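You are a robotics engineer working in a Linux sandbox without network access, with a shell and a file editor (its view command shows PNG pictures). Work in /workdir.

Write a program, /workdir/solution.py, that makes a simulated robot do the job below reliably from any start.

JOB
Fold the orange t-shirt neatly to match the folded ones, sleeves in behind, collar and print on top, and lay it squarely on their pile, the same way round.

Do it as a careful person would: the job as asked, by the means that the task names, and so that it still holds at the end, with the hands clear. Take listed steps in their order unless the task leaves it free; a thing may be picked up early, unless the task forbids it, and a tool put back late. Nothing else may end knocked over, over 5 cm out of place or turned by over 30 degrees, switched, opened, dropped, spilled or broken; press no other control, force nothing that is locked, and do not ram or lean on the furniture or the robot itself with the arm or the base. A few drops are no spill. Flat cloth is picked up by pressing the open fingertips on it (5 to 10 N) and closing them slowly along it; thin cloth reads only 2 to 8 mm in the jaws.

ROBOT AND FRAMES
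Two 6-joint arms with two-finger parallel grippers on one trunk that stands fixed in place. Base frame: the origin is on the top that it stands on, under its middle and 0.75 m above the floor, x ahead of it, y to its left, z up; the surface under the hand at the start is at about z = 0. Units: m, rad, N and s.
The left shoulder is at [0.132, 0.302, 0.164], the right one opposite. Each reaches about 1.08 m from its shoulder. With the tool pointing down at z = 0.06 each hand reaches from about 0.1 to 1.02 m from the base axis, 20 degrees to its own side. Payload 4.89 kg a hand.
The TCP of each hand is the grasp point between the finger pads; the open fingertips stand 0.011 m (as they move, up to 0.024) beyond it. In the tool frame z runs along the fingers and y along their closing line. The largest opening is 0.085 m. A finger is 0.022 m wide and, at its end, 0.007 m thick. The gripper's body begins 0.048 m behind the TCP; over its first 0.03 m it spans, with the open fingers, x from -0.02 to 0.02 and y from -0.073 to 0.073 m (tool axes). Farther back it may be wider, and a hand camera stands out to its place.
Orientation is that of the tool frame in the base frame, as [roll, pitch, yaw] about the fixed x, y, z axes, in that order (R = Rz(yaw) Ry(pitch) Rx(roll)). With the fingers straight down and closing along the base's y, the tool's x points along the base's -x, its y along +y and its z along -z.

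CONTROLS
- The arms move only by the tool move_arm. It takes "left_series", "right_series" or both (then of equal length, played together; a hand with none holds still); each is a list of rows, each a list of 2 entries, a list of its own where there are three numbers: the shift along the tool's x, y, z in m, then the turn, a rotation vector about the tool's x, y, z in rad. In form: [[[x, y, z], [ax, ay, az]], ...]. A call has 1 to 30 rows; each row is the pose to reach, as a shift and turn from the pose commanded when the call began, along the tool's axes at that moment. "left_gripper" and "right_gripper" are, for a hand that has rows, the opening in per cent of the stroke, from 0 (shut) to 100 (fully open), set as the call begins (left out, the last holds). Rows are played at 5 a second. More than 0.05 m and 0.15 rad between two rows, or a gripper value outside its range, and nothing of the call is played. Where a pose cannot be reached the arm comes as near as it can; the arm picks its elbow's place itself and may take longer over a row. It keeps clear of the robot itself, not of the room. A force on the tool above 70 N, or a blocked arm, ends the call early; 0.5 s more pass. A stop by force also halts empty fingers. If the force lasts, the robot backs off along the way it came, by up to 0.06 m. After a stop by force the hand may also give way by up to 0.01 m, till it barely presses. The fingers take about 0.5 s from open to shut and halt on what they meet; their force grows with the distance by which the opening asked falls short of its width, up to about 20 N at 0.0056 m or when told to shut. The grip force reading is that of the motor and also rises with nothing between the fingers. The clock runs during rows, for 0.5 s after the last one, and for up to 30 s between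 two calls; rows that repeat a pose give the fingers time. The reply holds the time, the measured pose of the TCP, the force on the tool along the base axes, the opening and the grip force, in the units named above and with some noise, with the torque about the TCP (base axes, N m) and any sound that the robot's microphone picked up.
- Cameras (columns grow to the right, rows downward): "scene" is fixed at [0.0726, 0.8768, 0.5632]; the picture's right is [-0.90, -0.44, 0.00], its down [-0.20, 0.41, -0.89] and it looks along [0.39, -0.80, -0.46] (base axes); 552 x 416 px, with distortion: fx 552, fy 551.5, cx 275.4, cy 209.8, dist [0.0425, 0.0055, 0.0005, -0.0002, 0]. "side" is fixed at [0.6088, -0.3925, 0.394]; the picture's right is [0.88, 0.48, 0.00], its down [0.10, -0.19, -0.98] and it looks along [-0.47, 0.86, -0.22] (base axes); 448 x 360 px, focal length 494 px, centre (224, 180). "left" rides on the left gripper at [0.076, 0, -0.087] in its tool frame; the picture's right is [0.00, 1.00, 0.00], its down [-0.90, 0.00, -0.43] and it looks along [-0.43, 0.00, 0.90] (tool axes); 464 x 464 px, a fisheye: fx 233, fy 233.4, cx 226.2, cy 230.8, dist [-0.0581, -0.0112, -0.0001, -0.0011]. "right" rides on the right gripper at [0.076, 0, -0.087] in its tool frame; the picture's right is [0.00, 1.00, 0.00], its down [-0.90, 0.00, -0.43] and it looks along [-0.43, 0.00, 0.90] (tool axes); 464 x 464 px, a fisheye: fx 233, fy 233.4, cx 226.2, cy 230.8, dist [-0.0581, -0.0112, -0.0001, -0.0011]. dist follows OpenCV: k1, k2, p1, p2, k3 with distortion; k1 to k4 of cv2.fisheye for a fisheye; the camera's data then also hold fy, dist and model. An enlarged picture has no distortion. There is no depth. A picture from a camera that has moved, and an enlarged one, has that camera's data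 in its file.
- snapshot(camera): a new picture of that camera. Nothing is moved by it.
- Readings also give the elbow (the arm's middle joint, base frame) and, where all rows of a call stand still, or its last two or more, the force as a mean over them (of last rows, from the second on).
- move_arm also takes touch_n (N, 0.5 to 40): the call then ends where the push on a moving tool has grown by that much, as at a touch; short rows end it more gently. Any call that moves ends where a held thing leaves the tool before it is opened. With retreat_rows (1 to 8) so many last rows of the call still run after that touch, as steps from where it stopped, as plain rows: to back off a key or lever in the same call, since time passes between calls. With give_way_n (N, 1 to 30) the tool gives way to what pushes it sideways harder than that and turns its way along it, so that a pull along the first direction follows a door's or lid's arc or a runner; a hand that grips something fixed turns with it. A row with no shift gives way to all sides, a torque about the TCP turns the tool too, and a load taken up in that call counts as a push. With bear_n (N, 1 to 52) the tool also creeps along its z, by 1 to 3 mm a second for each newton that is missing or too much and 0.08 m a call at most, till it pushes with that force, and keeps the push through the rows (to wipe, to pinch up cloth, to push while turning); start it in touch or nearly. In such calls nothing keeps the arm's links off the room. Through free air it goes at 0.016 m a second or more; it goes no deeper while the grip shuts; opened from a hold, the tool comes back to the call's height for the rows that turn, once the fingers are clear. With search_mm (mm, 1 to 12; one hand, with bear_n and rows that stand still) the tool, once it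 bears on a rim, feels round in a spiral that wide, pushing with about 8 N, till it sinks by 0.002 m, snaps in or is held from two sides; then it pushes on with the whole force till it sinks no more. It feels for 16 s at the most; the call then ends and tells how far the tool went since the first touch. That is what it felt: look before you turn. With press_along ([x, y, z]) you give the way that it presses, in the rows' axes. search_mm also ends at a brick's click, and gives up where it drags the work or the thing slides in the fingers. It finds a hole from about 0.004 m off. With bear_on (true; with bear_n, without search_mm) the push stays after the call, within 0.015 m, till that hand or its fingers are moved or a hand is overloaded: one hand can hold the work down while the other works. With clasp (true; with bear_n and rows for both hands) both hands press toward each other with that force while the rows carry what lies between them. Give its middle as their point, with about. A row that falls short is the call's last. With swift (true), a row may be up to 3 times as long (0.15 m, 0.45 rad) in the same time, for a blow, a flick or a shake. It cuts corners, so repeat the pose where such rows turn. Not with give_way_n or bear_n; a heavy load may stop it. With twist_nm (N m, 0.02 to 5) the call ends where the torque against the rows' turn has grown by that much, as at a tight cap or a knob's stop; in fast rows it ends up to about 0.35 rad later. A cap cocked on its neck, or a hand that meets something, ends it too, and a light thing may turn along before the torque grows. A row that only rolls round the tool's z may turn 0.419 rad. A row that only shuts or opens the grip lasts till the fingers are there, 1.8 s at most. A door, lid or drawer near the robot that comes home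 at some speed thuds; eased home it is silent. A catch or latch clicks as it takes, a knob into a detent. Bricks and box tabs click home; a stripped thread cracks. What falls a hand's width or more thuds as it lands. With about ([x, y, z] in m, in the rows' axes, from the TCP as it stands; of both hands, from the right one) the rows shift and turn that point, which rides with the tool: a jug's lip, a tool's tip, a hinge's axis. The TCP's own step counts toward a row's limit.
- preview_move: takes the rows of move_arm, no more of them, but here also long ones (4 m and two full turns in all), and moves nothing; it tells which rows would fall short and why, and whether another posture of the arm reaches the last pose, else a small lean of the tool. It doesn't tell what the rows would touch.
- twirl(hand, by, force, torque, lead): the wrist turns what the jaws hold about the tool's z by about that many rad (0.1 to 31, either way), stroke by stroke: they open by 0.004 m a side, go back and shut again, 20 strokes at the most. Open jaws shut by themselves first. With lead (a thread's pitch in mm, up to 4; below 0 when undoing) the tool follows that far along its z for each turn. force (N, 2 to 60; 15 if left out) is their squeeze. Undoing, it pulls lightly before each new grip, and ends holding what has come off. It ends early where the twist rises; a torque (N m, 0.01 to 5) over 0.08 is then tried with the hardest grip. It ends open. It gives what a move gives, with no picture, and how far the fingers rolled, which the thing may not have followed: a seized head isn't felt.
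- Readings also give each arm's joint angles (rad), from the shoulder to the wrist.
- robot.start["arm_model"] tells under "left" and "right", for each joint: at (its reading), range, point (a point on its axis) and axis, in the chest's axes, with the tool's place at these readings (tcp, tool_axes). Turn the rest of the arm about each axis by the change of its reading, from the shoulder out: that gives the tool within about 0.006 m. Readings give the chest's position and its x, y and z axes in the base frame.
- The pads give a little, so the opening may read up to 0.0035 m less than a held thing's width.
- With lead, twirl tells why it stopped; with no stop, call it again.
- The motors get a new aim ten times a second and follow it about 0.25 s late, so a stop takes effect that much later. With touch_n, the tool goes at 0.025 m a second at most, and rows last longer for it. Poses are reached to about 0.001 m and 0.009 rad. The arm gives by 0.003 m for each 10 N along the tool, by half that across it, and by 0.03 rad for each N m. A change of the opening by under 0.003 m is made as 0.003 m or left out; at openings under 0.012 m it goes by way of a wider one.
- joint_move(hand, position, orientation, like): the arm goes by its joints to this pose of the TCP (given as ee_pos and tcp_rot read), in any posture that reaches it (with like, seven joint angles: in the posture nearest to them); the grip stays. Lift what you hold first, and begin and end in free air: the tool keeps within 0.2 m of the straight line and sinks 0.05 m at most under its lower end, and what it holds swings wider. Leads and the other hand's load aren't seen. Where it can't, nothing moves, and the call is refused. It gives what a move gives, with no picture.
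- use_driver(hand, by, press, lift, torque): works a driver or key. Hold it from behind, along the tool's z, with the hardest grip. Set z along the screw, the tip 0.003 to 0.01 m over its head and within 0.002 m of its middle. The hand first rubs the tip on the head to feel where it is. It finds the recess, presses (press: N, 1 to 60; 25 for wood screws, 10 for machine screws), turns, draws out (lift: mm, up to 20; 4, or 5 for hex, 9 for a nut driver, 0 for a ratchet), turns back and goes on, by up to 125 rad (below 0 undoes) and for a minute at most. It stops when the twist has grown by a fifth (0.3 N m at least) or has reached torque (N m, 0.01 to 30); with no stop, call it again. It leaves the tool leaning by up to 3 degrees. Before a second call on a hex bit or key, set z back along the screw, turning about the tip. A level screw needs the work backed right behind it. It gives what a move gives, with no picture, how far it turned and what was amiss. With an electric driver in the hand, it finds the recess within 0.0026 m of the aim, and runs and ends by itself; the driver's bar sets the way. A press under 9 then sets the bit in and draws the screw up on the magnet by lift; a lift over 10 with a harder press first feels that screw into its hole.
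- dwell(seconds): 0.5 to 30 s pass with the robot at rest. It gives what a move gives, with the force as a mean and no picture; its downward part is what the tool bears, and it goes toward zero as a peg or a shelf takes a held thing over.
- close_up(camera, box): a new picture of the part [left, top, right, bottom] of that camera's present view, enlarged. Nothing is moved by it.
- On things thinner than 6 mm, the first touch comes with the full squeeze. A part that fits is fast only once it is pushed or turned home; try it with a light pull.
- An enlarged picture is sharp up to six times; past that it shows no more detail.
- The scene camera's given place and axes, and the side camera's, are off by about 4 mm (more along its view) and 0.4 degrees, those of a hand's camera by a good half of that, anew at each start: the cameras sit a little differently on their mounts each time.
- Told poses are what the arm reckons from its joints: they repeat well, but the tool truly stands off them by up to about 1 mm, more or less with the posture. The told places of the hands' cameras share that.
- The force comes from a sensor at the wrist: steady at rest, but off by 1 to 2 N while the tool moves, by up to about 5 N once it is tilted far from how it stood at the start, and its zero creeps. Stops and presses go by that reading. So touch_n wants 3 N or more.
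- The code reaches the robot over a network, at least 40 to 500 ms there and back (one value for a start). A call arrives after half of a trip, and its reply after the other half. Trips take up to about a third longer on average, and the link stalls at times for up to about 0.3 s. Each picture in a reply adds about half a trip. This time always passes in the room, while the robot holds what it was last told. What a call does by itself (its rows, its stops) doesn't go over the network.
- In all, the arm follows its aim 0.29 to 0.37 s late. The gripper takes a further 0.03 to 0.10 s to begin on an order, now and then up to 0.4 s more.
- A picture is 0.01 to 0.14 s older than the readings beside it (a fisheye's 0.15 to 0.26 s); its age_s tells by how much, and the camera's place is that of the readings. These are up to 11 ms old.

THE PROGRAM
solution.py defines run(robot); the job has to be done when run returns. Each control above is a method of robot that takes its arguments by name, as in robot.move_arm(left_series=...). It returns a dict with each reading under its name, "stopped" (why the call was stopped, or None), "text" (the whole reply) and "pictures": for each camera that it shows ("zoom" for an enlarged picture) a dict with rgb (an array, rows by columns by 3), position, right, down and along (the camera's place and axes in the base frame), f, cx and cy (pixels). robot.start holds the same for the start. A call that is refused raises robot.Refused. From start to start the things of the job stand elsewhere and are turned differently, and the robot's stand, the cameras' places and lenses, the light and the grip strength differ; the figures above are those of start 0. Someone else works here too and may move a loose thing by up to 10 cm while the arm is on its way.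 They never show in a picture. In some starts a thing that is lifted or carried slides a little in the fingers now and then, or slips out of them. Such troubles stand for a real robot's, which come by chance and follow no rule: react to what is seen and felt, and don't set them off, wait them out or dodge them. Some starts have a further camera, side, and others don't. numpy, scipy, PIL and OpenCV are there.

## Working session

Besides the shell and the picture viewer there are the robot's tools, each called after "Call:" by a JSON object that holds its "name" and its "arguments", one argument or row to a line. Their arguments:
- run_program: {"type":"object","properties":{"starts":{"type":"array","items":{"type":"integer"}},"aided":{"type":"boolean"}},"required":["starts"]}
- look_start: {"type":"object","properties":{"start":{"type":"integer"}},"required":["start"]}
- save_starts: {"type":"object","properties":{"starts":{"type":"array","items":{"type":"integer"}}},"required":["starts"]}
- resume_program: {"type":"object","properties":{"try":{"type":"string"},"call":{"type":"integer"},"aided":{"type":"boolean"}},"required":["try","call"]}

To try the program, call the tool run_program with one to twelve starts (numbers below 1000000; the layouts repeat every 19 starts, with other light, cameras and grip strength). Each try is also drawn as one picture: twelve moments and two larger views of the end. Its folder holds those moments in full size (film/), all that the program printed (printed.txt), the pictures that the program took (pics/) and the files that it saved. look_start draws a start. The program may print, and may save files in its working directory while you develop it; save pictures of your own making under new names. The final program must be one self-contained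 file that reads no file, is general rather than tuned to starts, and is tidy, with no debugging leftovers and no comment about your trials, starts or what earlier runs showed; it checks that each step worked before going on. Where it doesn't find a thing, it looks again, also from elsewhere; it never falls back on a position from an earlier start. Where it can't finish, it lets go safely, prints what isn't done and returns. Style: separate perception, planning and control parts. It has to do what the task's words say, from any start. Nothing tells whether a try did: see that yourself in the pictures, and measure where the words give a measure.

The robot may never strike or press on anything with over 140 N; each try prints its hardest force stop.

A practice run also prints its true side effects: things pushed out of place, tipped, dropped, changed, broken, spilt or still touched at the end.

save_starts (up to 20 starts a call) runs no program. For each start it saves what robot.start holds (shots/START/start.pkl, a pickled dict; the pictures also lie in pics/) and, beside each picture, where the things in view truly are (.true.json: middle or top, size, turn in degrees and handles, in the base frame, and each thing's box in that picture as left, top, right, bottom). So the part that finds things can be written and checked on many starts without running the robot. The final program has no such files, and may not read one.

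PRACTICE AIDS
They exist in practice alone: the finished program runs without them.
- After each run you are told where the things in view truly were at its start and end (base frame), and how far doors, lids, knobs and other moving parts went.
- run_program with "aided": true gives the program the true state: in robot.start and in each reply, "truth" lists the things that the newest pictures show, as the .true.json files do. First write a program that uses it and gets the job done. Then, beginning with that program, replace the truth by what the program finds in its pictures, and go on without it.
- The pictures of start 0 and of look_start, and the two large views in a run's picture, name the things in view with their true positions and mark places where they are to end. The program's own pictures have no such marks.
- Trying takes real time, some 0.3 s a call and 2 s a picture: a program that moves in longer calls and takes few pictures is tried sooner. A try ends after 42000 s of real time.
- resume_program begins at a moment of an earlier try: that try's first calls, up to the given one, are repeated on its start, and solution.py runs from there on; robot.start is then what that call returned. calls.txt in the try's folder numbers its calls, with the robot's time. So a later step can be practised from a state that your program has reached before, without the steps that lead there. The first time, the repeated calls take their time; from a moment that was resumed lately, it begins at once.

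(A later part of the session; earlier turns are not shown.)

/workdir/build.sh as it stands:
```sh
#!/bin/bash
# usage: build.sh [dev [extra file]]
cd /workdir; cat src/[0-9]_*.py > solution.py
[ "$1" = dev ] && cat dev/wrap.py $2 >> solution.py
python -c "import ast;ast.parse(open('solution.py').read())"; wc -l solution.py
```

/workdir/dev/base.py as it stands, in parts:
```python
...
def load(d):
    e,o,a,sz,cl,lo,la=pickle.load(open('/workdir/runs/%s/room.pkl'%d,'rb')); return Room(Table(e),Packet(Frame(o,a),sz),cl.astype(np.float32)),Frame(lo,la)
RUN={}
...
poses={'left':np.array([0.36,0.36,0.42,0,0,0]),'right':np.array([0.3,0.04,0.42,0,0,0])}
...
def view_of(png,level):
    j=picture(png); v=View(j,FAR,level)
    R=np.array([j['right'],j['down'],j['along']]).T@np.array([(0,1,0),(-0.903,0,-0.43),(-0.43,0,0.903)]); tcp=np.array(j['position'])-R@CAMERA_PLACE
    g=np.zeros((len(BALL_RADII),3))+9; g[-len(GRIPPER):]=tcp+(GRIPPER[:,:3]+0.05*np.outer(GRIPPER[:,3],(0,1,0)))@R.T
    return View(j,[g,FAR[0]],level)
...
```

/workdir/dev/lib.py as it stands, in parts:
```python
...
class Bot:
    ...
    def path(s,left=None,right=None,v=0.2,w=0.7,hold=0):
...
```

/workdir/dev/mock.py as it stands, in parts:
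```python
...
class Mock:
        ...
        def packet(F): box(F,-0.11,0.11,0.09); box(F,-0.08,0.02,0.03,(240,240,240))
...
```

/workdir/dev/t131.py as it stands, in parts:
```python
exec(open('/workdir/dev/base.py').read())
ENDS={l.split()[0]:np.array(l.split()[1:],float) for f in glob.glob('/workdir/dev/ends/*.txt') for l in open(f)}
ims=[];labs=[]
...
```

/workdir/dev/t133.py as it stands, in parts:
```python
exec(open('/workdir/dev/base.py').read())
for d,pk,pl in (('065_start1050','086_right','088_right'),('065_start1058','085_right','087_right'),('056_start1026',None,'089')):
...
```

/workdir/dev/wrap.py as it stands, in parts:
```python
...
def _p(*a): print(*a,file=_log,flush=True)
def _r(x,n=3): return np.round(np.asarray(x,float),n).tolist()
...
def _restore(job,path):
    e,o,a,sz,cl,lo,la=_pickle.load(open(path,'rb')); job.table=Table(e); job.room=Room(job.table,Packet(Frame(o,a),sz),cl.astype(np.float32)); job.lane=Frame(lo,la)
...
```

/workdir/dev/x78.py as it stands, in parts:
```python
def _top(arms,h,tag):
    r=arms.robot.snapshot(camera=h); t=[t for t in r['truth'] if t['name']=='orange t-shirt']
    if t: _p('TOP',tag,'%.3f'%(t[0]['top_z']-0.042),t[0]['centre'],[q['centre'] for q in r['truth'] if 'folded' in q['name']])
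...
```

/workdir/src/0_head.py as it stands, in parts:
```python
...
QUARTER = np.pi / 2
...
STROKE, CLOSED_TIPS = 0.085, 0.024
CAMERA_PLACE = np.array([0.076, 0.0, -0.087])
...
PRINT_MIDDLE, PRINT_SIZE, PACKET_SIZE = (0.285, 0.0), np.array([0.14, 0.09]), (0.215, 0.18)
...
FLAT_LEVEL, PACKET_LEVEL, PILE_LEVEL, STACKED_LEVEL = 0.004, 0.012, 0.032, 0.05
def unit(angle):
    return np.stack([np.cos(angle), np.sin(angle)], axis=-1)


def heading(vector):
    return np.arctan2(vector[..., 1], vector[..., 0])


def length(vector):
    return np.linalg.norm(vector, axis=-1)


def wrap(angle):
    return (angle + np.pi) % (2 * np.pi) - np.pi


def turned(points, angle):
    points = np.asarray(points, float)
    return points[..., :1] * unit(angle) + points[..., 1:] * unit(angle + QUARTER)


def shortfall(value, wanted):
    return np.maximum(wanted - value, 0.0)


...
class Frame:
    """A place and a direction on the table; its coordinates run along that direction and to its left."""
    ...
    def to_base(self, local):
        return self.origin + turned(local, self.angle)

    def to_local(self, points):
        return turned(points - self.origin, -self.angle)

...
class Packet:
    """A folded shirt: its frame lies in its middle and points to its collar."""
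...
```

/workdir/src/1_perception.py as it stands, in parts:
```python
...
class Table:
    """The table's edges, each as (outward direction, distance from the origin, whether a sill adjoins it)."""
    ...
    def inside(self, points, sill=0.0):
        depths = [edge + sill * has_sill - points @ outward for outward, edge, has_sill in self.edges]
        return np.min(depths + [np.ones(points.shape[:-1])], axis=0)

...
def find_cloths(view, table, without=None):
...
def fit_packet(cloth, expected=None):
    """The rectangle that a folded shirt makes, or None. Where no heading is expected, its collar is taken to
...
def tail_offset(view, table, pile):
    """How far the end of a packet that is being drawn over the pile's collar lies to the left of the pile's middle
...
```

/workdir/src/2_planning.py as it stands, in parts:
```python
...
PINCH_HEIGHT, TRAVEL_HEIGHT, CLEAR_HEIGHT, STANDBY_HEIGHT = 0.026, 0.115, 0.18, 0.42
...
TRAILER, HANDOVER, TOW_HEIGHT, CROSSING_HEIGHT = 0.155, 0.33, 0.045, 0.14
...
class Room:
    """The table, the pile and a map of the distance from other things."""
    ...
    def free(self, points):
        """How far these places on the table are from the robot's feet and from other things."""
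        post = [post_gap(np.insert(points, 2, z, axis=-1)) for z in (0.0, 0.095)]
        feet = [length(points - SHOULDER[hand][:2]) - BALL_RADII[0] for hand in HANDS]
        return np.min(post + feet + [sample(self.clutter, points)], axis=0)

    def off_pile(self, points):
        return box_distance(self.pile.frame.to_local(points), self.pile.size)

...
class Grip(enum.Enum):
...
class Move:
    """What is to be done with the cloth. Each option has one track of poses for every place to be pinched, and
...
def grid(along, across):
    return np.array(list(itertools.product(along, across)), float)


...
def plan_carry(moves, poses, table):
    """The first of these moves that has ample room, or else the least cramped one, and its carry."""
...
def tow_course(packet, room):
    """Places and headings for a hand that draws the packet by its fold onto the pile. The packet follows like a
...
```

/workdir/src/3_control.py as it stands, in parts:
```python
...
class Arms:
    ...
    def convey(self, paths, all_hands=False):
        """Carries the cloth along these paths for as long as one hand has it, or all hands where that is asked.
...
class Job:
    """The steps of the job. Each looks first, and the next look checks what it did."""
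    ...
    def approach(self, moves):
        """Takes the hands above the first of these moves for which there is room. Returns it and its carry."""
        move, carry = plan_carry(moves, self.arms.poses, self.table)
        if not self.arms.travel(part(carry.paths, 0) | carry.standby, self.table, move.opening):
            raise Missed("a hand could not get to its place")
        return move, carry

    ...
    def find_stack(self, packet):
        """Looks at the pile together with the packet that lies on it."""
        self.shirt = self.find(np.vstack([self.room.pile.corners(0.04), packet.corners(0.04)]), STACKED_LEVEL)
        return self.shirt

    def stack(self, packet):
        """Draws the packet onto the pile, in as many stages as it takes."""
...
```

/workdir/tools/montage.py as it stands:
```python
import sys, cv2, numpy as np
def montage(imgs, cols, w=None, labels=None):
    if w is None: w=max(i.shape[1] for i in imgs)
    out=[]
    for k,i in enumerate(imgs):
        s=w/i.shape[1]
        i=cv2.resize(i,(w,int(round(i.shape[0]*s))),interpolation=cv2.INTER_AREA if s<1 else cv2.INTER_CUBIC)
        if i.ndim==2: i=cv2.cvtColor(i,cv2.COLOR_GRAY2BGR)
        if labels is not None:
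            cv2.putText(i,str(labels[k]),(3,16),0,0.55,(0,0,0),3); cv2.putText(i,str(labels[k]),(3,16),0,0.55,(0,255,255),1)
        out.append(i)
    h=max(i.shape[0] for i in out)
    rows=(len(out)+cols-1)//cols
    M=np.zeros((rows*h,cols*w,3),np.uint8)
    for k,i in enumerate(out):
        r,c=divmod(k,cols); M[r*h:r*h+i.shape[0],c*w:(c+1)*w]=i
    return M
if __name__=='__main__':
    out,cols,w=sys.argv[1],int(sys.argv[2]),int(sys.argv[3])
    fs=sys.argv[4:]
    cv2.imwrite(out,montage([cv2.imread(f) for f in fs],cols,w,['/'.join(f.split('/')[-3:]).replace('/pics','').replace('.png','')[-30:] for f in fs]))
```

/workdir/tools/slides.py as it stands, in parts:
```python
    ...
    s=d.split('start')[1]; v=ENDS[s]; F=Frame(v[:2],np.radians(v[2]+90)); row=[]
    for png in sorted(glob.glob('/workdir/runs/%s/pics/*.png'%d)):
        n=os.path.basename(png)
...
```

View /workdir/viz/a.png

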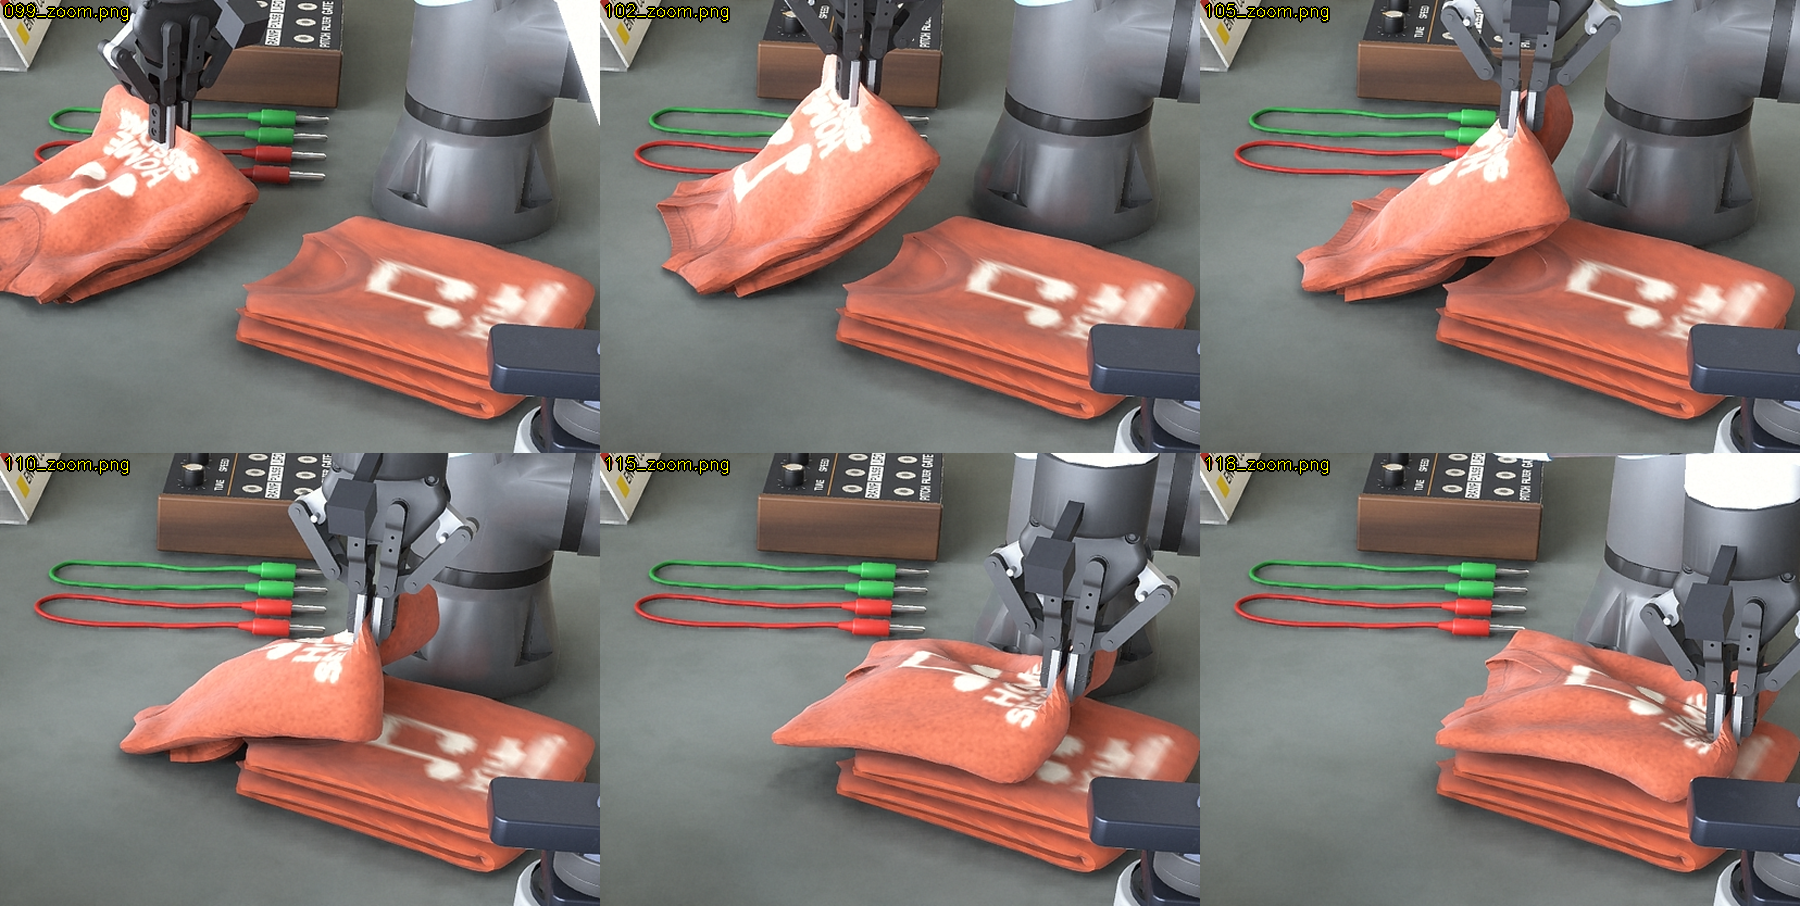

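View /workdir/viz/b.png

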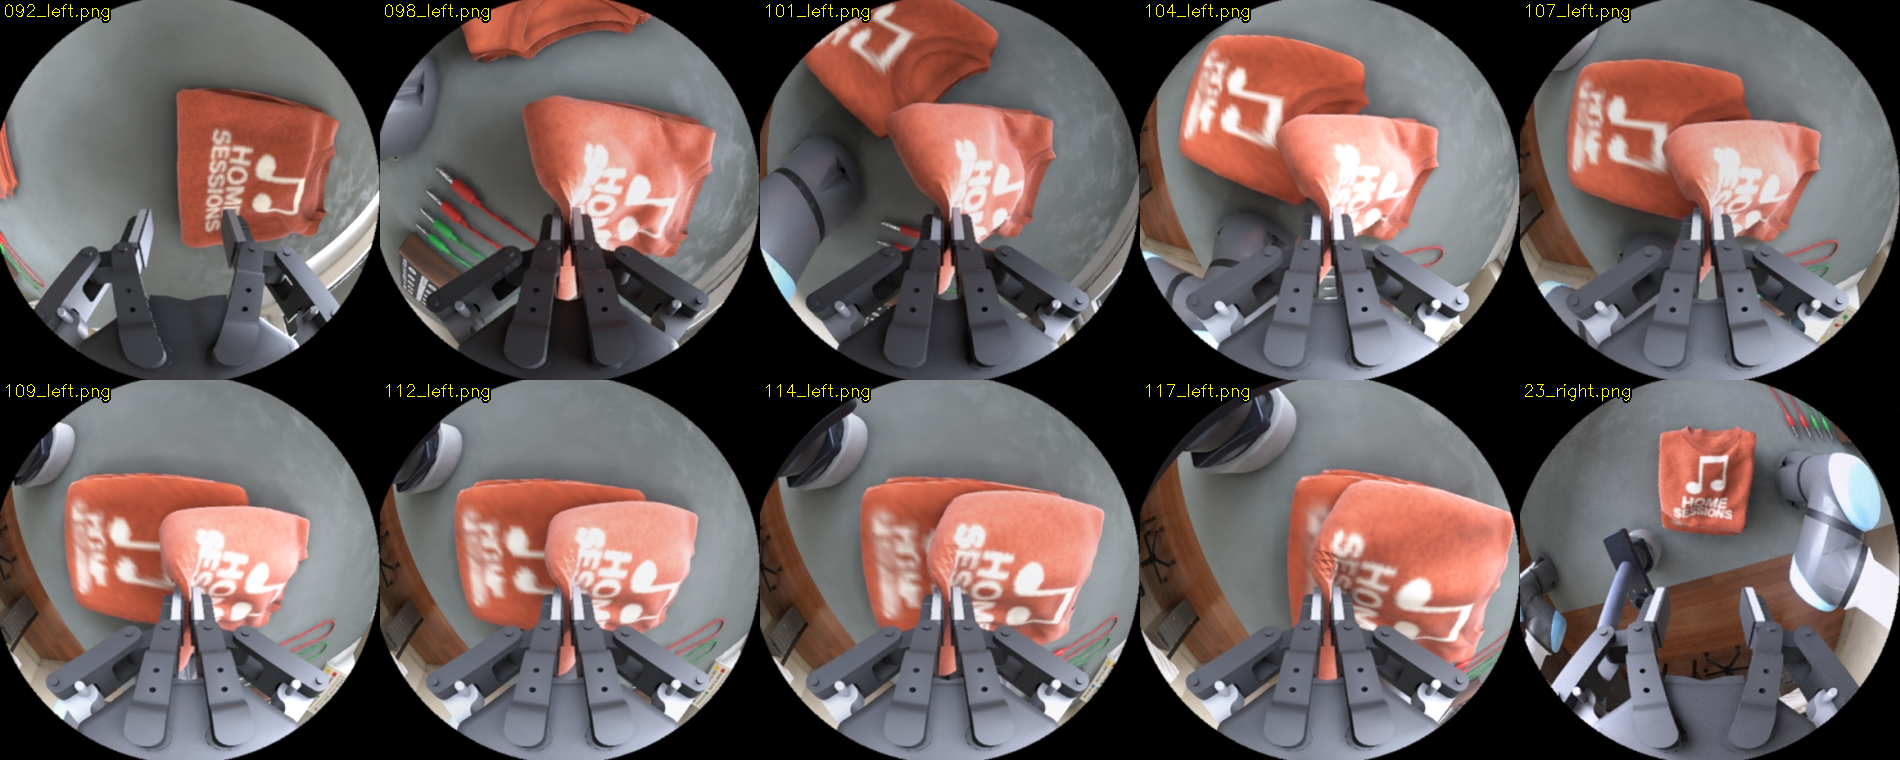

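```bash
cd /workdir; export OMP_NUM_THREADS=1 OPENBLAS_NUM_THREADS=1; cat > dev/x135.py <<'E'
_BANK,_RISE,_MARKS=0.5,0.0,(0.28,0.21)
def plan_tow(packet, room):
    places, angles = tow_course(packet, room)
    way = np.concatenate([[0], np.cumsum(length(np.diff(places, axis=0)))])
    front = places[:, None] + turned(grid((0.0, -0.07), (-0.09, 0.0, 0.09)), angles[:, None])
    nearness = np.minimum.accumulate(room.off_pile(front).min(-1))
    heights = np.minimum(np.interp(nearness, (0.015, 0.09), (CROSSING_HEIGHT, TOW_HEIGHT)),
                         np.interp(way[-1] - way, (0.0, 0.04, 0.15), (0.085, 0.105, CROSSING_HEIGHT)))
    swerve = np.sin(heading(np.gradient(places, axis=0)) - angles) * np.interp(heights, (0.07, 0.13), (0, 1))
    swerve = ndimage.uniform_filter1d(swerve, 3, mode="nearest") * np.interp(way[-1] - way, (0.06, 0.14), (0, 1))
    heights = heights + _RISE * np.abs(swerve)
    leans = -_BANK * swerve[:, None] * unit(angles + QUARTER)
    places = places + CLOSED_TIPS * leans
    steps = np.linspace(0, way[-1], round(way[-1] / 0.025) + 2)
    track = np.stack([np.interp(steps, way, values) for values in (*places.T, heights, angles + QUARTER, *leans.T)], -1)
    track[:, 2] = np.minimum(track[:, 2], PINCH_HEIGHT + 1.5 * steps)
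    return Move([[track]], 0.05, 0.05, Grip.PINCH, reluctance=3.5, steer_by=room.pile)
def _box(robot,point,half):
    c=_SCENE; d=point-np.array(c['position']); z=d@np.array(c['along'])
    u,v=c['cx']+c['f']*(d@np.array(c['right']))/z,c['cy']+c['f']*(d@np.array(c['down']))/z; r=c['f']*half/z
    u,v=np.clip(u,r,551-r),np.clip(v,r*.75,415-r*.75)
    return [int(u-r),int(v-r*.75),int(u+r),int(v+r*.75)]
def _resume(robot):
    global _SCENE
    import json
    s=int(_os.getcwd().split('start')[-1].split('_')[0].split('/')[0])
    _SCENE=json.load(open(sorted(__import__('glob').glob('/workdir/runs/0*_start%d/pics/000_scene.json'%s))[0]))
    job=Job(robot); _restore(job,'/workdir/dev/room%d.pkl'%s); o,a,sz=_pickle.load(open('/workdir/dev/packet%d.pkl'%s,'rb')); packet=Packet(Frame(o,a),sz)
    pile=job.room.pile; arms=job.arms; convey=arms.convey; first=[True]
    def watch(hand):
        _p('WATCH',_r(pile.frame.to_local(arms.poses[hand][:2])),round(arms.poses[hand][2],3),round(np.degrees(wrap(arms.poses[hand][3]+QUARTER-pile.frame.angle))),_r(arms.poses[hand][4:],2))
        robot.close_up(camera='scene',box=_box(robot,np.array([*pile.frame.to_base((0.1,0)),0.06]),0.22))
    def pieces(paths,all_hands=False):
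        (hand,path),=paths.items(); path=np.asarray(path)
        if first.pop() if first else False:
            convey({hand:path[:-4]}); watch(hand); path=path[-4:]
        ok=convey({hand:path}); watch(hand)
        return ok
    arms.convey=pieces
    move,carry=job.approach([plan_tow(packet,job.room)]); arms.carry(move,carry,job.table)
    job.find_stack(pile)
E
cat > dev/t136.py <<'E'
exec(open('/workdir/dev/base.py').read()); exec(open(sys.argv[1]).read())
for s in (1050,):
    e,o,a,sz,cl,lo,la=pickle.load(open('/workdir/dev/room%d.pkl'%s,'rb')); room=Room(Table(e),Packet(Frame(o,a),sz),cl.astype(np.float32))
    o,a,sz=pickle.load(open('/workdir/dev/packet%d.pkl'%s,'rb')); m=plan_tow(Packet(Frame(o,a),sz),room)
    mv,c=plan_carry([m],poses,room.table); (h,tr),=c.paths.items(); F=room.pile.frame; print(h,c.cost,c.gap); tr=tr[-22:-2]
    L=F.to_local(tr[:,:2]); print('  x',(L[:,0]*1000).round()); print('  y',(L[:,1]*1000).round()); print('  z',(tr[:,2]*1000).round()); print('  a',np.degrees(wrap(tr[:,3]+QUARTER-F.angle)).round()); print(turned(tr[:,4:],-tr[:,3,None][:,0,None][:,0:1]).T.round(2) if 0 else turned(tr[:,4:],-tr[:,3]).T.round(2))
E
python dev/t136.py dev/x135.py; cat > tools/zooms.py <<'E'
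# zooms.py px cols runs... : the close-ups and the last picture (in the pile's frame) of these resumed runs -> viz/a.png
exec(open('/workdir/dev/base.py').read())
w,cols=int(sys.argv[1]),int(sys.argv[2]); ims=[]
ENDS={l.split()[0]:np.array(l.split()[1:],float) for f in glob.glob('/workdir/dev/ends/*.txt') for l in open(f)}
for d in sys.argv[3:]:
    s=d.split('start')[1]; v=ENDS[s]; F=Frame(v[:2],np.radians(v[2]+90)); P=sorted(glob.glob('/workdir/runs/%s/pics/*.png'%d))
    row=[cv2.resize(cv2.imread(p)[:,40:457],(w,w)) for p in P if 'zoom' in p][-cols+1:]+[_top.top(P[-1],F.origin,0.15,0.055,w,F.angle)]
    cv2.putText(row[0],d,(3,14),0,0.5,(0,255,255),1); ims+=row+[0*row[0]]*(cols-len(row))
cv2.imwrite('/workdir/viz/a.png',montage(ims,cols,w))
E
./build.sh dev dev/x135.py
```

```text
left 0.43249856003516834 0.03042759746313095
  x [334. 322. 305. 286. 265. 244. 223. 198. 174. 152. 129. 105.  86.  65.  42.  18.  -6. -30. -55. -77.]
  y [  5. -15. -33. -47. -59. -68. -74. -76. -74. -67. -58. -46. -33. -16.  -3.   4.   5.   4.   2.   0.]
  z [ 45.  45.  45.  47.  66.  90. 114. 137. 140. 140. 140. 140. 140. 138. 131. 123. 116. 108.  97.  85.]
  a [99. 94. 87. 81. 74. 67. 60. 52. 45. 37. 30. 22. 14.  8.  3.  1.  1.  1.  2.  2.]
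[[ 0.    0.    0.    0.    0.04  0.14  0.28  0.28  0.31  0.32  0.32  0.32  0.38  0.29  0.14  0.04  0.   -0.   -0.    0.  ]
 [ 0.    0.    0.   -0.   -0.   -0.   -0.   -0.   -0.    0.1   0.1   0.    0.    0.    0.    0.   -0.    0.    0.    0.1 ]]
1811 solution.py
```

Call:
{"name": "resume_program", "arguments": {
  "try": "065_start1050",
  "call": 73,
  "aided": true
}}

```text
start 1050: the program ran to its end; ended at 201 s after 18 calls; force stops 0; side effects: none; picture: runs/067_start1050/film.png
truly, at the start (base frame, m): orange t-shirt middle [0.396, 0.334, 0.034], its own corners (two of the hem, then the upper outer ends) [[0.467, 0.37, 0.001], [0.406, 0.331, 0.001], [0.308, 0.4, 0.001], [0.469, 0.3, 0.001]], the middle of its top edge [0.316, 0.312, 0.01], 18% lying open; window handle middle [0.779, 0.006, 0.377], turned to 0.0 degrees (shut 0.0, open 90.0)
truly, at the end (base frame, m): orange t-shirt middle [0.107, -0.202, 0.059], its own corners (two of the hem, then the upper outer ends) [[0.189, -0.203, 0.058], [0.175, -0.26, 0.055], [0.11, -0.231, 0.052], [0.121, -0.212, 0.063]], the middle of its top edge [0.205, -0.249, 0.057], 24% lying open; folded orange t-shirt middle [0.103, -0.194, 0.031], turned -114.0 degrees; folded orange t-shirt middle [0.113, -0.194, 0.01], turned -116.0 degrees
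truly, parts that move: window handle turns from 0 (shut) to 90 (open) degrees: 0 at the start, 0 to 0 on the way, 0 at the end; synthesizer tune knob turns from 0 (shut) to 270 (open) degrees: 135 at the start, 135 to 135 on the way, 135 at the end; synthesizer speed knob turns from 0 (shut) to 270 (open) degrees: 135 at the start, 135 to 135 on the way, 135 at the end; synthesizer decay knob turns from 0 (shut) to 270 (open) degrees: 135 at the start, 135 to 135 on the way, 135 at the end
812 s real, t=201
```

```bash
cd /workdir; D=$(ls runs | tail -1); grep -v PILE runs/$D/log.txt | cut -c1-160; python tools/zooms.py 380 5 $D
```

```text
Wed Dec 30 02:11:49 2026
STEP ? after #0 t=0
CARRY cost 0.4 gap 0.030 cpu 0.7 l [0.395, 0.087] yaw -35 lean [0.0, 0.0]
  #1 t=177.8 (10s) n=4 left_gripper=58.8 l [0.395, 0.087, 0.116] o=0.0496 F=[-0.1, 0.7, -0.5] r [-0.058, -0.29, 0.42] o=0.0503 F=[-0.2, -0.7, 0.5] 
  #2 t=179.2 (40s) n=3 left_gripper=58.8 l [0.396, 0.086, 0.025] o=0.0500 F=[-2.6, 2.1, 5.8] 
  #3 t=180.8 (111s) n=1 left_gripper=0.0 l [0.397, 0.087, 0.028] o=0.0056 F=[1.8, 2.0, 8.2] 
  #4 t=187.5 (312s) n=30 l [0.246, -0.339, 0.139] o=0.0044 F=[-1.2, 0.5, -1.0] 
  #5 t=188.8 (46s) n=3 l [0.217, -0.318, 0.14] o=0.0044 F=[-1.8, 0.9, -1.5] 
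WATCH [0.152, -0.067] 0.14 37 [0.17, -0.28]
  #7 t=191.0 (71s) n=7 l [0.171, -0.26, 0.14] o=0.0044 F=[-0.8, 0.8, -0.9] 
WATCH [0.086, -0.033] 0.14 14 [-0.06, -0.38]
TAIL -0.013 true hem [0.196, 0.021] [0.201, -0.029] neck [0.235, -0.015]
STEER 0.007 turn 2 aside 0.003
  #10 t=193.3 (73s) n=6 l [0.125, -0.197, 0.124] o=0.0044 F=[-0.8, -0.4, -1.2] 
WATCH [0.018, 0.007] 0.123 3 [-0.01, -0.04]
TAIL -0.012 true hem [0.168, 0.024] [0.165, -0.026] neck [0.192, -0.008]
STEER 0.009 turn 3 aside 0.004
  #13 t=195.2 (58s) n=4 l [0.035, -0.166, 0.085] o=0.0044 F=[0.2, 0.0, -0.1] 
WATCH [-0.077, 0.0] 0.085 5 [0.09, -0.04]
  #15 t=196.6 (35s) n=1 left_gripper=58.8 l [0.035, -0.166, 0.085] o=0.0496 F=[-0.7, 0.3, -0.2] 
  #16 t=197.9 (26s) n=3 l [0.015, -0.16, 0.185] o=0.0500 F=[-0.5, 0.6, -1.0] 
  view right [0.03, -0.17, 0.33, 2.85, 0.01, -0.01] cpu 0.1
  #17 t=200.8 (8s) n=10 left_gripper=58.8 l [0.111, 0.085, 0.42] o=0.0500 F=[-0.8, 0.5, -0.9] r [0.027, -0.171, 0.333] o=0.0503 F=[-0.1, -0.9, 0.4] 
FOUND v01 #18 c=[0.109, -0.2] area=0.038 span=0.267 unseen=0.00 white=1325
TRUTH c [0.107, -0.202, 0.059] own [[0.189, -0.203, 0.058], [0.175, -0.26, 0.055], [0.11, -0.231, 0.052], [0.121, -0.212, 0.063]] neck [0.205, -0.249, 0.057] op
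CALLS 18
```

View /workdir/viz/a.png

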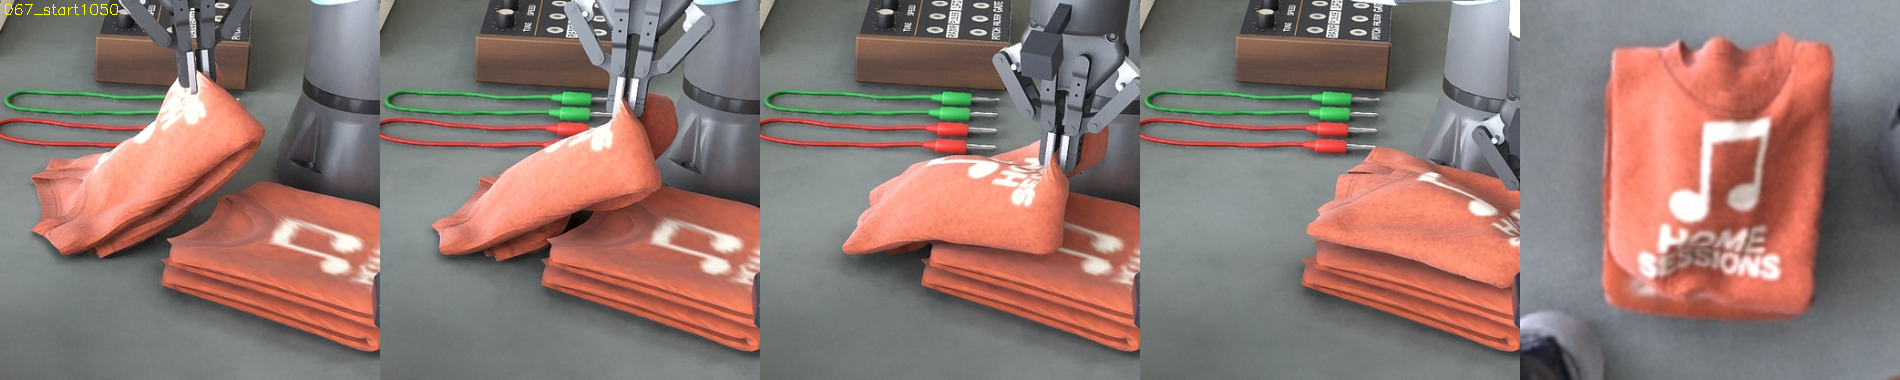

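```bash
cd /workdir; export OMP_NUM_THREADS=1 OPENBLAS_NUM_THREADS=1; cat > dev/t137.py <<'E'
exec(open('/workdir/dev/base.py').read())
ENDS={l.split()[0]:np.array(l.split()[1:],float) for f in glob.glob('/workdir/dev/ends/*.txt') for l in open(f)}
rows=[]
for d in sorted(glob.glob('/workdir/runs/0[56][456]_start10*')):
    s=d.split('start')[1]
    if s not in ENDS or d.split('/')[-1][:3] not in('056','064','065') or int(s)%19 not in (0,5,13,8,16,12,7,2): continue
    old,lane=load(RUN[int(s)%19]); P=[p for p in sorted(glob.glob(d+'/pics/*.png')) if '/000' not in p]; v=ENDS[s]; F=Frame(v[:2],np.radians(v[2]+90))
    def tcp(png):
        j=json.load(open(png[:-4]+'.json')); R=np.array([j['right'],j['down'],j['along']]).T@np.array([(0,1,0),(-0.903,0,-0.43),(-0.43,0,0.903)]); return np.array(j['position'])-R@CAMERA_PLACE
    k=[i for i,p in enumerate(P) if tcp(p)[2]<0.17 and abs(F.to_local(tcp(p)[:2])).max()<0.12][0]
    try:
        c=min(find_cloths(view_of(P[k-2],PILE_LEVEL),old.table),key=lambda c:length(c.centre-F.origin)); pile=fit_packet(c,F.angle)
        c=min(find_cloths(view_of(P[k-3],PACKET_LEVEL),old.table,pile),key=lambda c:length(c.centre-lane.origin)); packet=fit_packet(c,lane.angle+np.pi)
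        room=Room(old.table,pile,old.clutter); tr=plan_tow(packet,room).options[0][0]
    except Exception as e: print(s,'skip',e); continue
    off=tail_offset(view_of(P[k],PACKET_LEVEL),old.table,pile); h=np.argmin(length(tr[:,:2]-tcp(P[k])[:2])); out=[]
    for Ll in (0.155,0.13,0.11,0.09):
        a=tr[0,3]-QUARTER
        for p,q in zip(tr[:h],tr[1:h+1]):
            for _ in range(5): a+=np.sin(heading(q[:2]-p[:2])-a)*length(q[:2]-p[:2])/5/np.interp(p[2],(0.06,0.14),(0.155,Ll))
        out.append(pile.frame.to_local(tr[h,:2]-0.13*unit(a))[1])
    print(s,'L%d'%(int(s)%19),'miss %.3f'%length(tr[h,:2]-tcp(P[k])[:2]),'hand y %.3f'%pile.frame.to_local(tr[h,:2])[1],'seen %.3f'%off,np.array(out))
    rows.append((s,old.table.edges,pile.frame.origin,pile.frame.angle,pile.size,packet.frame.origin,packet.frame.angle,packet.size))
E
python dev/t137.py
```

```text
1026 L0 miss 0.004 hand y -0.029 seen -0.027 [ 0.011 -0.003 -0.017 -0.034]
1028 L2 miss 0.001 hand y -0.024 seen -0.045 [-0.02  -0.022 -0.024 -0.027]
1031 L5 miss 0.005 hand y -0.026 seen -0.024 [ 0.005 -0.012 -0.029 -0.049]
1033 L7 miss 0.000 hand y -0.013 seen -0.041 [-0.029 -0.032 -0.035 -0.039]
1034 skip 'NoneType' object has no attribute 'frame'
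1038 L12 miss 0.001 hand y 0.004 seen -0.003 [-0.001 -0.004 -0.006 -0.008]
1039 L13 miss 0.004 hand y -0.021 seen -0.016 [ 0.007 -0.006 -0.02  -0.036]
1042 L16 miss 0.002 hand y 0.002 seen -0.002 [-0.    -0.004 -0.007 -0.009]
1045 L0 miss 0.007 hand y -0.031 seen -0.026 [ 0.009 -0.006 -0.021 -0.039]
1047 L2 miss 0.001 hand y -0.023 seen -0.042 [-0.02  -0.022 -0.024 -0.027]
1050 L5 miss 0.008 hand y -0.024 seen -0.039 [ 0.008 -0.006 -0.02  -0.037]
1052 L7 miss 0.001 hand y -0.013 seen -0.035 [-0.03  -0.032 -0.035 -0.039]
1053 skip 'NoneType' object has no attribute 'frame'
1057 L12 miss 0.002 hand y 0.003 seen -0.013 [-0.001 -0.003 -0.005 -0.007]
1058 L13 miss 0.013 hand y -0.036 seen -0.008 [ 0.005 -0.014 -0.032 -0.053]
```

```bash
cd /workdir; export OMP_NUM_THREADS=1 OPENBLAS_NUM_THREADS=1; cat > dev/x138.py <<'E'
_RISE,_PEN,_LIFTED=0.03,0.0,0.11
def tow_course(packet, room):
    pile = room.pile
    start = packet.frame.to_base((0.008 - packet.size[0] / 2, 0.0))
    goal = pile.frame.to_base((0.025 - pile.size[0] / 2, 0.0))
    direct, first = length(goal - start), packet.frame.angle + np.pi
    last = first + wrap(pile.frame.angle - packet.frame.angle)
    shares, body = np.linspace(0, 1, 41), grid((0.0, -0.1, -0.2), (-0.09, 0.09))

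    def course(numbers):
        step = numbers[0] / (len(shares) - 1)
        easing_in = np.minimum(numbers[0] * shares[1:] / 0.04, 1)
        steering = easing_in * np.interp(shares[1:], np.linspace(0, 1, len(numbers) - 1), numbers[1:])
        trailer = np.interp(numbers[0] * (1 - shares[1:]), (0.27, 0.36), (_LIFTED, TRAILER))
        angles = first + np.cumsum([0, *np.sin(steering) * step / trailer])
        return np.cumsum([start, *step * unit((angles[1:] + angles[:-1]) / 2 + steering)], axis=0), angles, steering

    def faults(numbers):
        places, angles, steering = course(numbers)
        outline, remaining = places[:, None] + turned(body, angles[:, None]), numbers[0] * (1 - shares)
        lined_up = np.interp(remaining, (0.0, 0.1, 0.22, 0.36), (1.0, 0.6, 0.3, 0.0))
        over_pile = np.interp(remaining[1:], (0.2, 0.26), (_PEN, 0.0))
        margins = (room.free(outline) - 0.015, room.table.inside(outline) - 0.01, room.free(places)[:, None] - 0.1,
                   (room.off_pile(outline) - 0.02) * np.interp(remaining, (0.28, 0.4), (0.0, 1.0))[:, None])
        return np.concatenate([200 * (places[-1] - goal), [12 * (angles[-1] - last), numbers[0]],
                               np.sqrt(numbers[0]) * np.concatenate([(0.2 + over_pile) * steering, 5 * lined_up * (angles - last)]),
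                               0.6 * np.diff(steering), *(20 * shortfall(margin, 0.0).ravel() for margin in margins)])

    def fit(detour, swerve):
        bend = np.clip((last - first) * TRAILER / (direct + detour), -0.6, 0.6)
        guess = [direct + detour, *(np.linspace(swerve, -swerve, 12) + bend)]
        limits = [direct] + [-1.35] * 12, [direct + 0.6] + [1.35] * 12
        return optimize.least_squares(faults, guess, bounds=limits, max_nfev=50)

    best = min(fit(0.05, 0.0), fit(0.25, 0.6), fit(0.25, -0.6), key=lambda found: found.cost)
    places, angles, _ = course(best.x)
    return places + np.outer(shares, goal - places[-1]), angles
E
cat > dev/t139.py <<'E'
exec(open('/workdir/dev/base.py').read()); exec(open('/workdir/dev/x138.py').read())
cases=[]
for s in (1050,1058):
    e,o,a,sz,cl,lo,la=pickle.load(open('/workdir/dev/room%d.pkl'%s,'rb')); room=Room(Table(e),Packet(Frame(o,a),sz),cl.astype(np.float32))
    o,a,sz=pickle.load(open('/workdir/dev/packet%d.pkl'%s,'rb')); cases.append((s,room,Packet(Frame(o,a),sz)))
for i in (0,8,2,7):
    room,lane=load(RUN[i]); cases.append((i,room,Packet(Frame(lane.to_base((0.105,0)),lane.angle+np.pi),np.array(PACKET_SIZE))))
for s,room,pk in cases:
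  for _LIFTED,_PEN in ((0.155,0),(0.11,0),(0.11,0.6),(0.11,1.5)):
    mv,c=plan_carry([plan_tow(pk,room)],poses,room.table); (h,tr),=c.paths.items(); F=room.pile.frame; tr=tr[-20:-2]
    L=F.to_local(tr[:,:2]); print(s,_LIFTED,_PEN,h,'cost %.1f gap %.3f'%(c.cost,c.gap),'n',len(c.paths[h]))
    for n,v in (('x',L[:,0]*1000),('y',L[:,1]*1000),('z',tr[:,2]*1000),('a',np.degrees(wrap(2*(tr[:,3]+QUARTER-F.angle))/2))): print('  ',n,' '.join('%4d'%round(x) for x in v))
E
python dev/t139.py
```

```text
1050 0.155 0 left cost 0.1 gap 0.037 n 41
   x  311  291  270  247  223  199  174  151  128  107   86   65   42   19   -6  -30  -55  -77
   y  -29  -43  -55  -64  -69  -70  -67  -60  -50  -39  -26  -13   -4    1    3    4    3    0
   z   45   45   60   83  107  130  140  140  140  140  140  138  131  123  116  108   97   85
   a   88   81   74   67   60   53   45   38   30   23   16    9    5    3    1    1    1    2
1050 0.11 0 left cost 0.1 gap 0.037 n 40
   x  314  296  275  252  228  203  180  158  136  114   91   67   43   19   -6  -30  -55  -77
   y  -16  -32  -44  -52  -55  -53  -47  -36  -25  -15   -8   -2    2    3    2    1    0    0
   z   45   45   54   79  103  122  137  140  140  140  140  138  131  123  116  108   97   85
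   a  -87   86   79   71   62   52   41   30   20   12    6    2    0   -1    0    1    1    1
1050 0.11 0.6 left cost 0.1 gap 0.037 n 41
   x  315  296  274  250  226  202  180  159  137  114   90   66   42   18   -7  -31  -55  -77
   y  -21  -36  -45  -50  -49  -45  -36  -24  -14   -7   -4   -2   -1    0    0    0    0    0
   z   45   45   56   79  101  118  130  137  140  140  140  137  131  123  115  108   97   85
   a   89   82   75   67   57   47   36   25   16   10    6    5    3    2    2    1    1    1
1050 0.11 1.5 left cost 0.1 gap 0.037 n 43
   x  335  311  287  262  238  214  190  166  142  117   93   68   44   19   -5  -30  -54  -77
   y  -24  -30  -31  -29  -26  -21  -16  -10   -6   -4   -4   -4   -3   -2   -1    0    1    0
   z   45   45   45   55   73   90  105  122  137  140  140  138  131  124  116  108   97   85
   a   81   73   65   56   47   38   29   21   15   11    9    7    5    4    2    1    1    1
1058 0.155 0 left cost 0.0 gap 0.041 n 40
   x  304  284  263  240  216  192  167  144  121  100   82   64   43   20   -5  -29  -54  -78
   y  -39  -54  -66  -74  -78  -79  -77  -72  -63  -50  -34  -17   -5    0    2    1    1    0
   z   45   48   68   93  117  136  140  140  140  140  140  138  131  123  116  108   97   85
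   a  -88   85   78   71   63   56   48   41   33   25   17    9    4    2    1    1    1    1
1058 0.11 0 left cost 0.0 gap 0.040 n 41
   x  320  299  277  253  228  204  180  157  135  112   90   67   43   19   -5  -29  -54  -78
   y  -24  -37  -46  -51  -52  -50  -45  -37  -27  -17   -6    2    7    6    2   -1   -2    0
   z   45   45   52   73   95  114  129  140  140  140  140  138  131  123  116  108   97   85
   a   88   81   73   65   56   47   37   27   18   10    3   -1   -3   -2    0    1    1    0
1058 0.11 0.6 left cost 0.0 gap 0.041 n 41
   x  326  304  281  257  233  209  185  162  140  116   92   68   44   19   -5  -29  -54  -78
   y  -29  -40  -46  -48  -47  -43  -36  -27  -19  -12   -7   -4   -2    0    1    1    1    0
   z   45   45   48   68   90  108  122  133  140  140  140  138  131  123  116  108   97   85
   a  -90   83   75   66   56   46   36   26   17   11    7    4    2    1    0    0    0    1
1058 0.11 1.5 left cost 0.0 gap 0.040 n 43
   x  333  309  285  261  237  214  191  168  144  119   95   70   45   21   -4  -29  -53  -78
   y  -45  -50  -49  -44  -37  -29  -20  -12   -6   -2   -2   -3   -2   -2   -1    0    0    0
   z   45   45   45   55   71   86   99  113  131  139  140  138  132  124  116  108   97   85
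   a   82   74   65   56   46   37   27   18   12    8    6    5    4    3    2    1    1    1
0 0.155 0 left cost 0.2 gap 0.033 n 40
   x  295  277  256  233  210  186  162  139  116   94   78   62   41   18   -6  -30  -54  -79
   y  -24  -39  -51  -60  -66  -69  -69  -65  -57  -45  -27   -9    3    7    5    3    1    0
   z   45   52   75   99  123  137  140  140  140  140  140  138  131  123  115  108   97   85
   a   86   80   73   67   60   53   46   39   32   24   16    8    3    1    2    2    3    2
0 0.11 0 left cost 0.0 gap 0.037 n 38
   x  312  296  276  254  230  206  181  157  134  112   89   67   44   19   -5  -29  -54  -79
   y    0  -19  -33  -44  -49  -50  -48  -42  -34  -24  -14   -3    4    7    4    1    0    0
   z   45   45   53   78  102  124  140  140  140  140  140  139  131  124  116  108   97   85
   a  -85   89   83   75   66   56   46   35   26   17    9    2   -2   -2   -1    1    1    1
0 0.11 0.6 left cost 0.0 gap 0.037 n 39
   x  316  298  277  254  230  205  182  159  136  113   90   66   42   18   -6  -30  -54  -79
   y   -8  -24  -35  -43  -45  -43  -38  -31  -22  -14   -8   -3    0    1    0   -1   -1    0
   z   45   45   54   77  100  120  134  140  140  140  140  138  131  123  115  108   97   85
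   a  -86   87   80   71   62   52   42   31   22   14    9    5    2    2    2    2    1    1
0 0.11 1.5 left cost 0.0 gap 0.037 n 41
   x  327  305  282  258  234  210  187  163  140  116   91   67   43   19   -6  -30  -54  -79
   y  -21  -32  -37  -37  -32  -26  -20  -14   -8   -5   -4   -3   -3   -2   -2   -1    0    0
   z   45   45   46   64   84  101  115  129  140  140  140  138  131  123  115  108   97   85
   a   86   79   71   62   52   42   32   24   17   12    9    7    6    4    3    2    1    1
8 0.155 0 left cost 3.7 gap 0.028 n 30
   x  386  381  376  368  358  346  333  319  304  288  274  263  255  250  241  228  209  189
   y  236  212  189  167  146  125  105   87   68   51   32   11  -11  -34  -56  -75  -91  -98
   z   45   45   45   45   45   45   45   45   45   45   45   45   45   45   45   45   45   45
   a   90   88   86   84   82   79   76   72   69   66   65   64   65   67   67   65   62   57
8 0.11 0 left cost 3.6 gap 0.033 n 27
   x  391  392  391  388  384  379  371  362  350  337  322  306  291  278  267  255  241  226
   y  308  284  261  237  214  192  169  148  128  108   90   73   55   36   15   -5  -24  -41
   z   45   45   45   45   45   45   45   45   45   45   45   45   45   45   45   45   45   45
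   a  -88  -88  -89  -90   89   87   85   82   79   76   73   69   67   65   64   64   62   60
8 0.11 0.6 left cost 3.8 gap 0.031 n 28
   x  462  469  473  473  469  461  449  432  414  393  370  347  326  307  290  274  259  242
   y  299  276  252  227  203  180  159  141  128  116  107   95   82   66   49   31   12   -7
   z   45   45   45   45   45   45   45   45   45   45   45   45   45   45   45   45   45   45
   a  -72  -72  -73  -76  -79  -83  -89   86   79   73   66   60   56   54   53   52   52   51
8 0.11 1.5 left cost 3.9 gap 0.025 n 29
   x  472  475  477  476  472  464  453  437  418  396  373  349  329  311  294  278  262  245
   y  285  261  237  213  190  167  146  131  117  110  105   94   83   67   50   32   15   -2
   z   45   45   45   45   45   45   45   45   45   45   45   45   45   45   45   45   45   45
   a  -72  -73  -75  -78  -81  -85  -89   85   79   71   64   58   54   52   51   51   50   49
2 0.155 0 right cost 2.9 gap 0.024 n 39
   x  323  300  277  255  231  208  184  160  136  112   89   65   44   20   -4  -28  -55  -79
   y  -55  -54  -53  -52  -46  -43  -38  -35  -32  -28  -24  -18  -13  -11   -9   -6   -5   -5
   z   45   45   45   45   46   55   79  104  130  139  140  139  131  123  115  108   97   85
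   a   40   35   29   24   19   15   11    8    6    4    2    0   -2   -3   -4   -5   -4   -4
2 0.11 0 right cost 2.1 gap 0.023 n 38
   x  326  302  280  256  233  208  184  160  136  112   89   65   44   20   -4  -28  -55  -79
   y  -39  -40  -42  -41  -41  -38  -35  -33  -30  -26  -20  -13   -7   -5   -5   -4   -3   -5
   z   45   45   45   45   45   59   81  104  129  140  140  138  131  123  115  108   97   85
   a   41   36   31   26   21   17   12    8    6    3   -1   -4   -6   -7   -7   -6   -5   -3
2 0.11 0.6 right cost 2.4 gap 0.023 n 38
   x  334  308  283  260  236  213  189  164  140  115   91   67   46   21   -3  -28  -55  -79
   y  -43  -45  -44  -43  -39  -37  -33  -30  -28  -25  -20  -14   -9   -7   -6   -5   -4   -5
   z   45   45   45   45   45   51   72   96  122  138  140  139  131  124  116  108   97   85
   a   42   36   31   25   20   15   10    7    4    2   -1   -3   -5   -6   -6   -6   -5   -3
2 0.11 1.5 right cost 3.0 gap 0.024 n 39
   x  326  302  280  257  234  212  188  164  139  115   91   67   45   21   -4  -28  -55  -79
   y  -55  -53  -51  -48  -40  -35  -29  -26  -24  -22  -18  -14  -10   -9   -8   -6   -5   -5
   z   45   45   45   45   45   48   64   89  117  138  140  139  131  123  116  108   97   85
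   a   39   34   28   22   16   10    6    3    2    0   -2   -3   -4   -5   -5   -5   -5   -4
7 0.155 0 right cost 0.7 gap 0.026 n 35
   x  319  295  271  247  223  200  177  155  133  111   89   66   44   20   -7  -31  -55  -80
   y  -69  -74  -76  -79  -76  -69  -59  -49  -37  -26  -16  -10   -4    0    1    1    2    0
   z   45   45   45   45   49   68   86  104  125  139  140  139  131  124  116  108   97   85
   a   34   31   28   24   20   15    9    4    0   -4   -7   -9  -10  -10   -8   -7   -5   -4
7 0.11 0 right cost 1.0 gap 0.026 n 36
   x  322  296  272  250  227  204  181  158  135  112   89   67   43   19   -8  -32  -56  -80
   y  -77  -76  -71  -66  -58  -49  -40  -32  -25  -18  -11   -5   -3    1    2    2    3    0
   z   45   45   45   45   45   45   62   91  121  140  140  138  131  123  115  108   97   85
   a   30   25   20   15    9    4   -1   -5   -7   -9  -10  -11  -11  -11   -9   -7   -5   -3
7 0.11 0.6 right cost 1.0 gap 0.027 n 36
   x  322  296  272  250  227  204  182  159  136  112   89   68   43   19   -7  -32  -56  -80
   y  -78  -77  -72  -67  -59  -49  -40  -31  -24  -17  -11   -6   -4   -1    1    1    2    0
   z   45   45   45   45   45   45   62   90  120  140  140  138  131  123  116  108   97   85
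   a   30   25   20   15    9    4   -1   -5   -8   -9  -10  -11  -11  -10   -9   -7   -5   -3
7 0.11 1.5 right cost 0.9 gap 0.025 n 36
   x  322  296  272  250  227  205  183  160  137  113   89   65   41   17   -7  -32  -56  -80
   y  -80  -79  -73  -68  -59  -49  -38  -29  -23  -17  -12  -10   -6   -3   -1   -1    1    0
   z   45   45   45   45   45   45   60   90  120  140  140  138  131  123  116  108   97   85
   a   30   26   20   15    9    3   -2   -6   -8   -9   -9  -10  -10   -9   -8   -7   -5   -3
```

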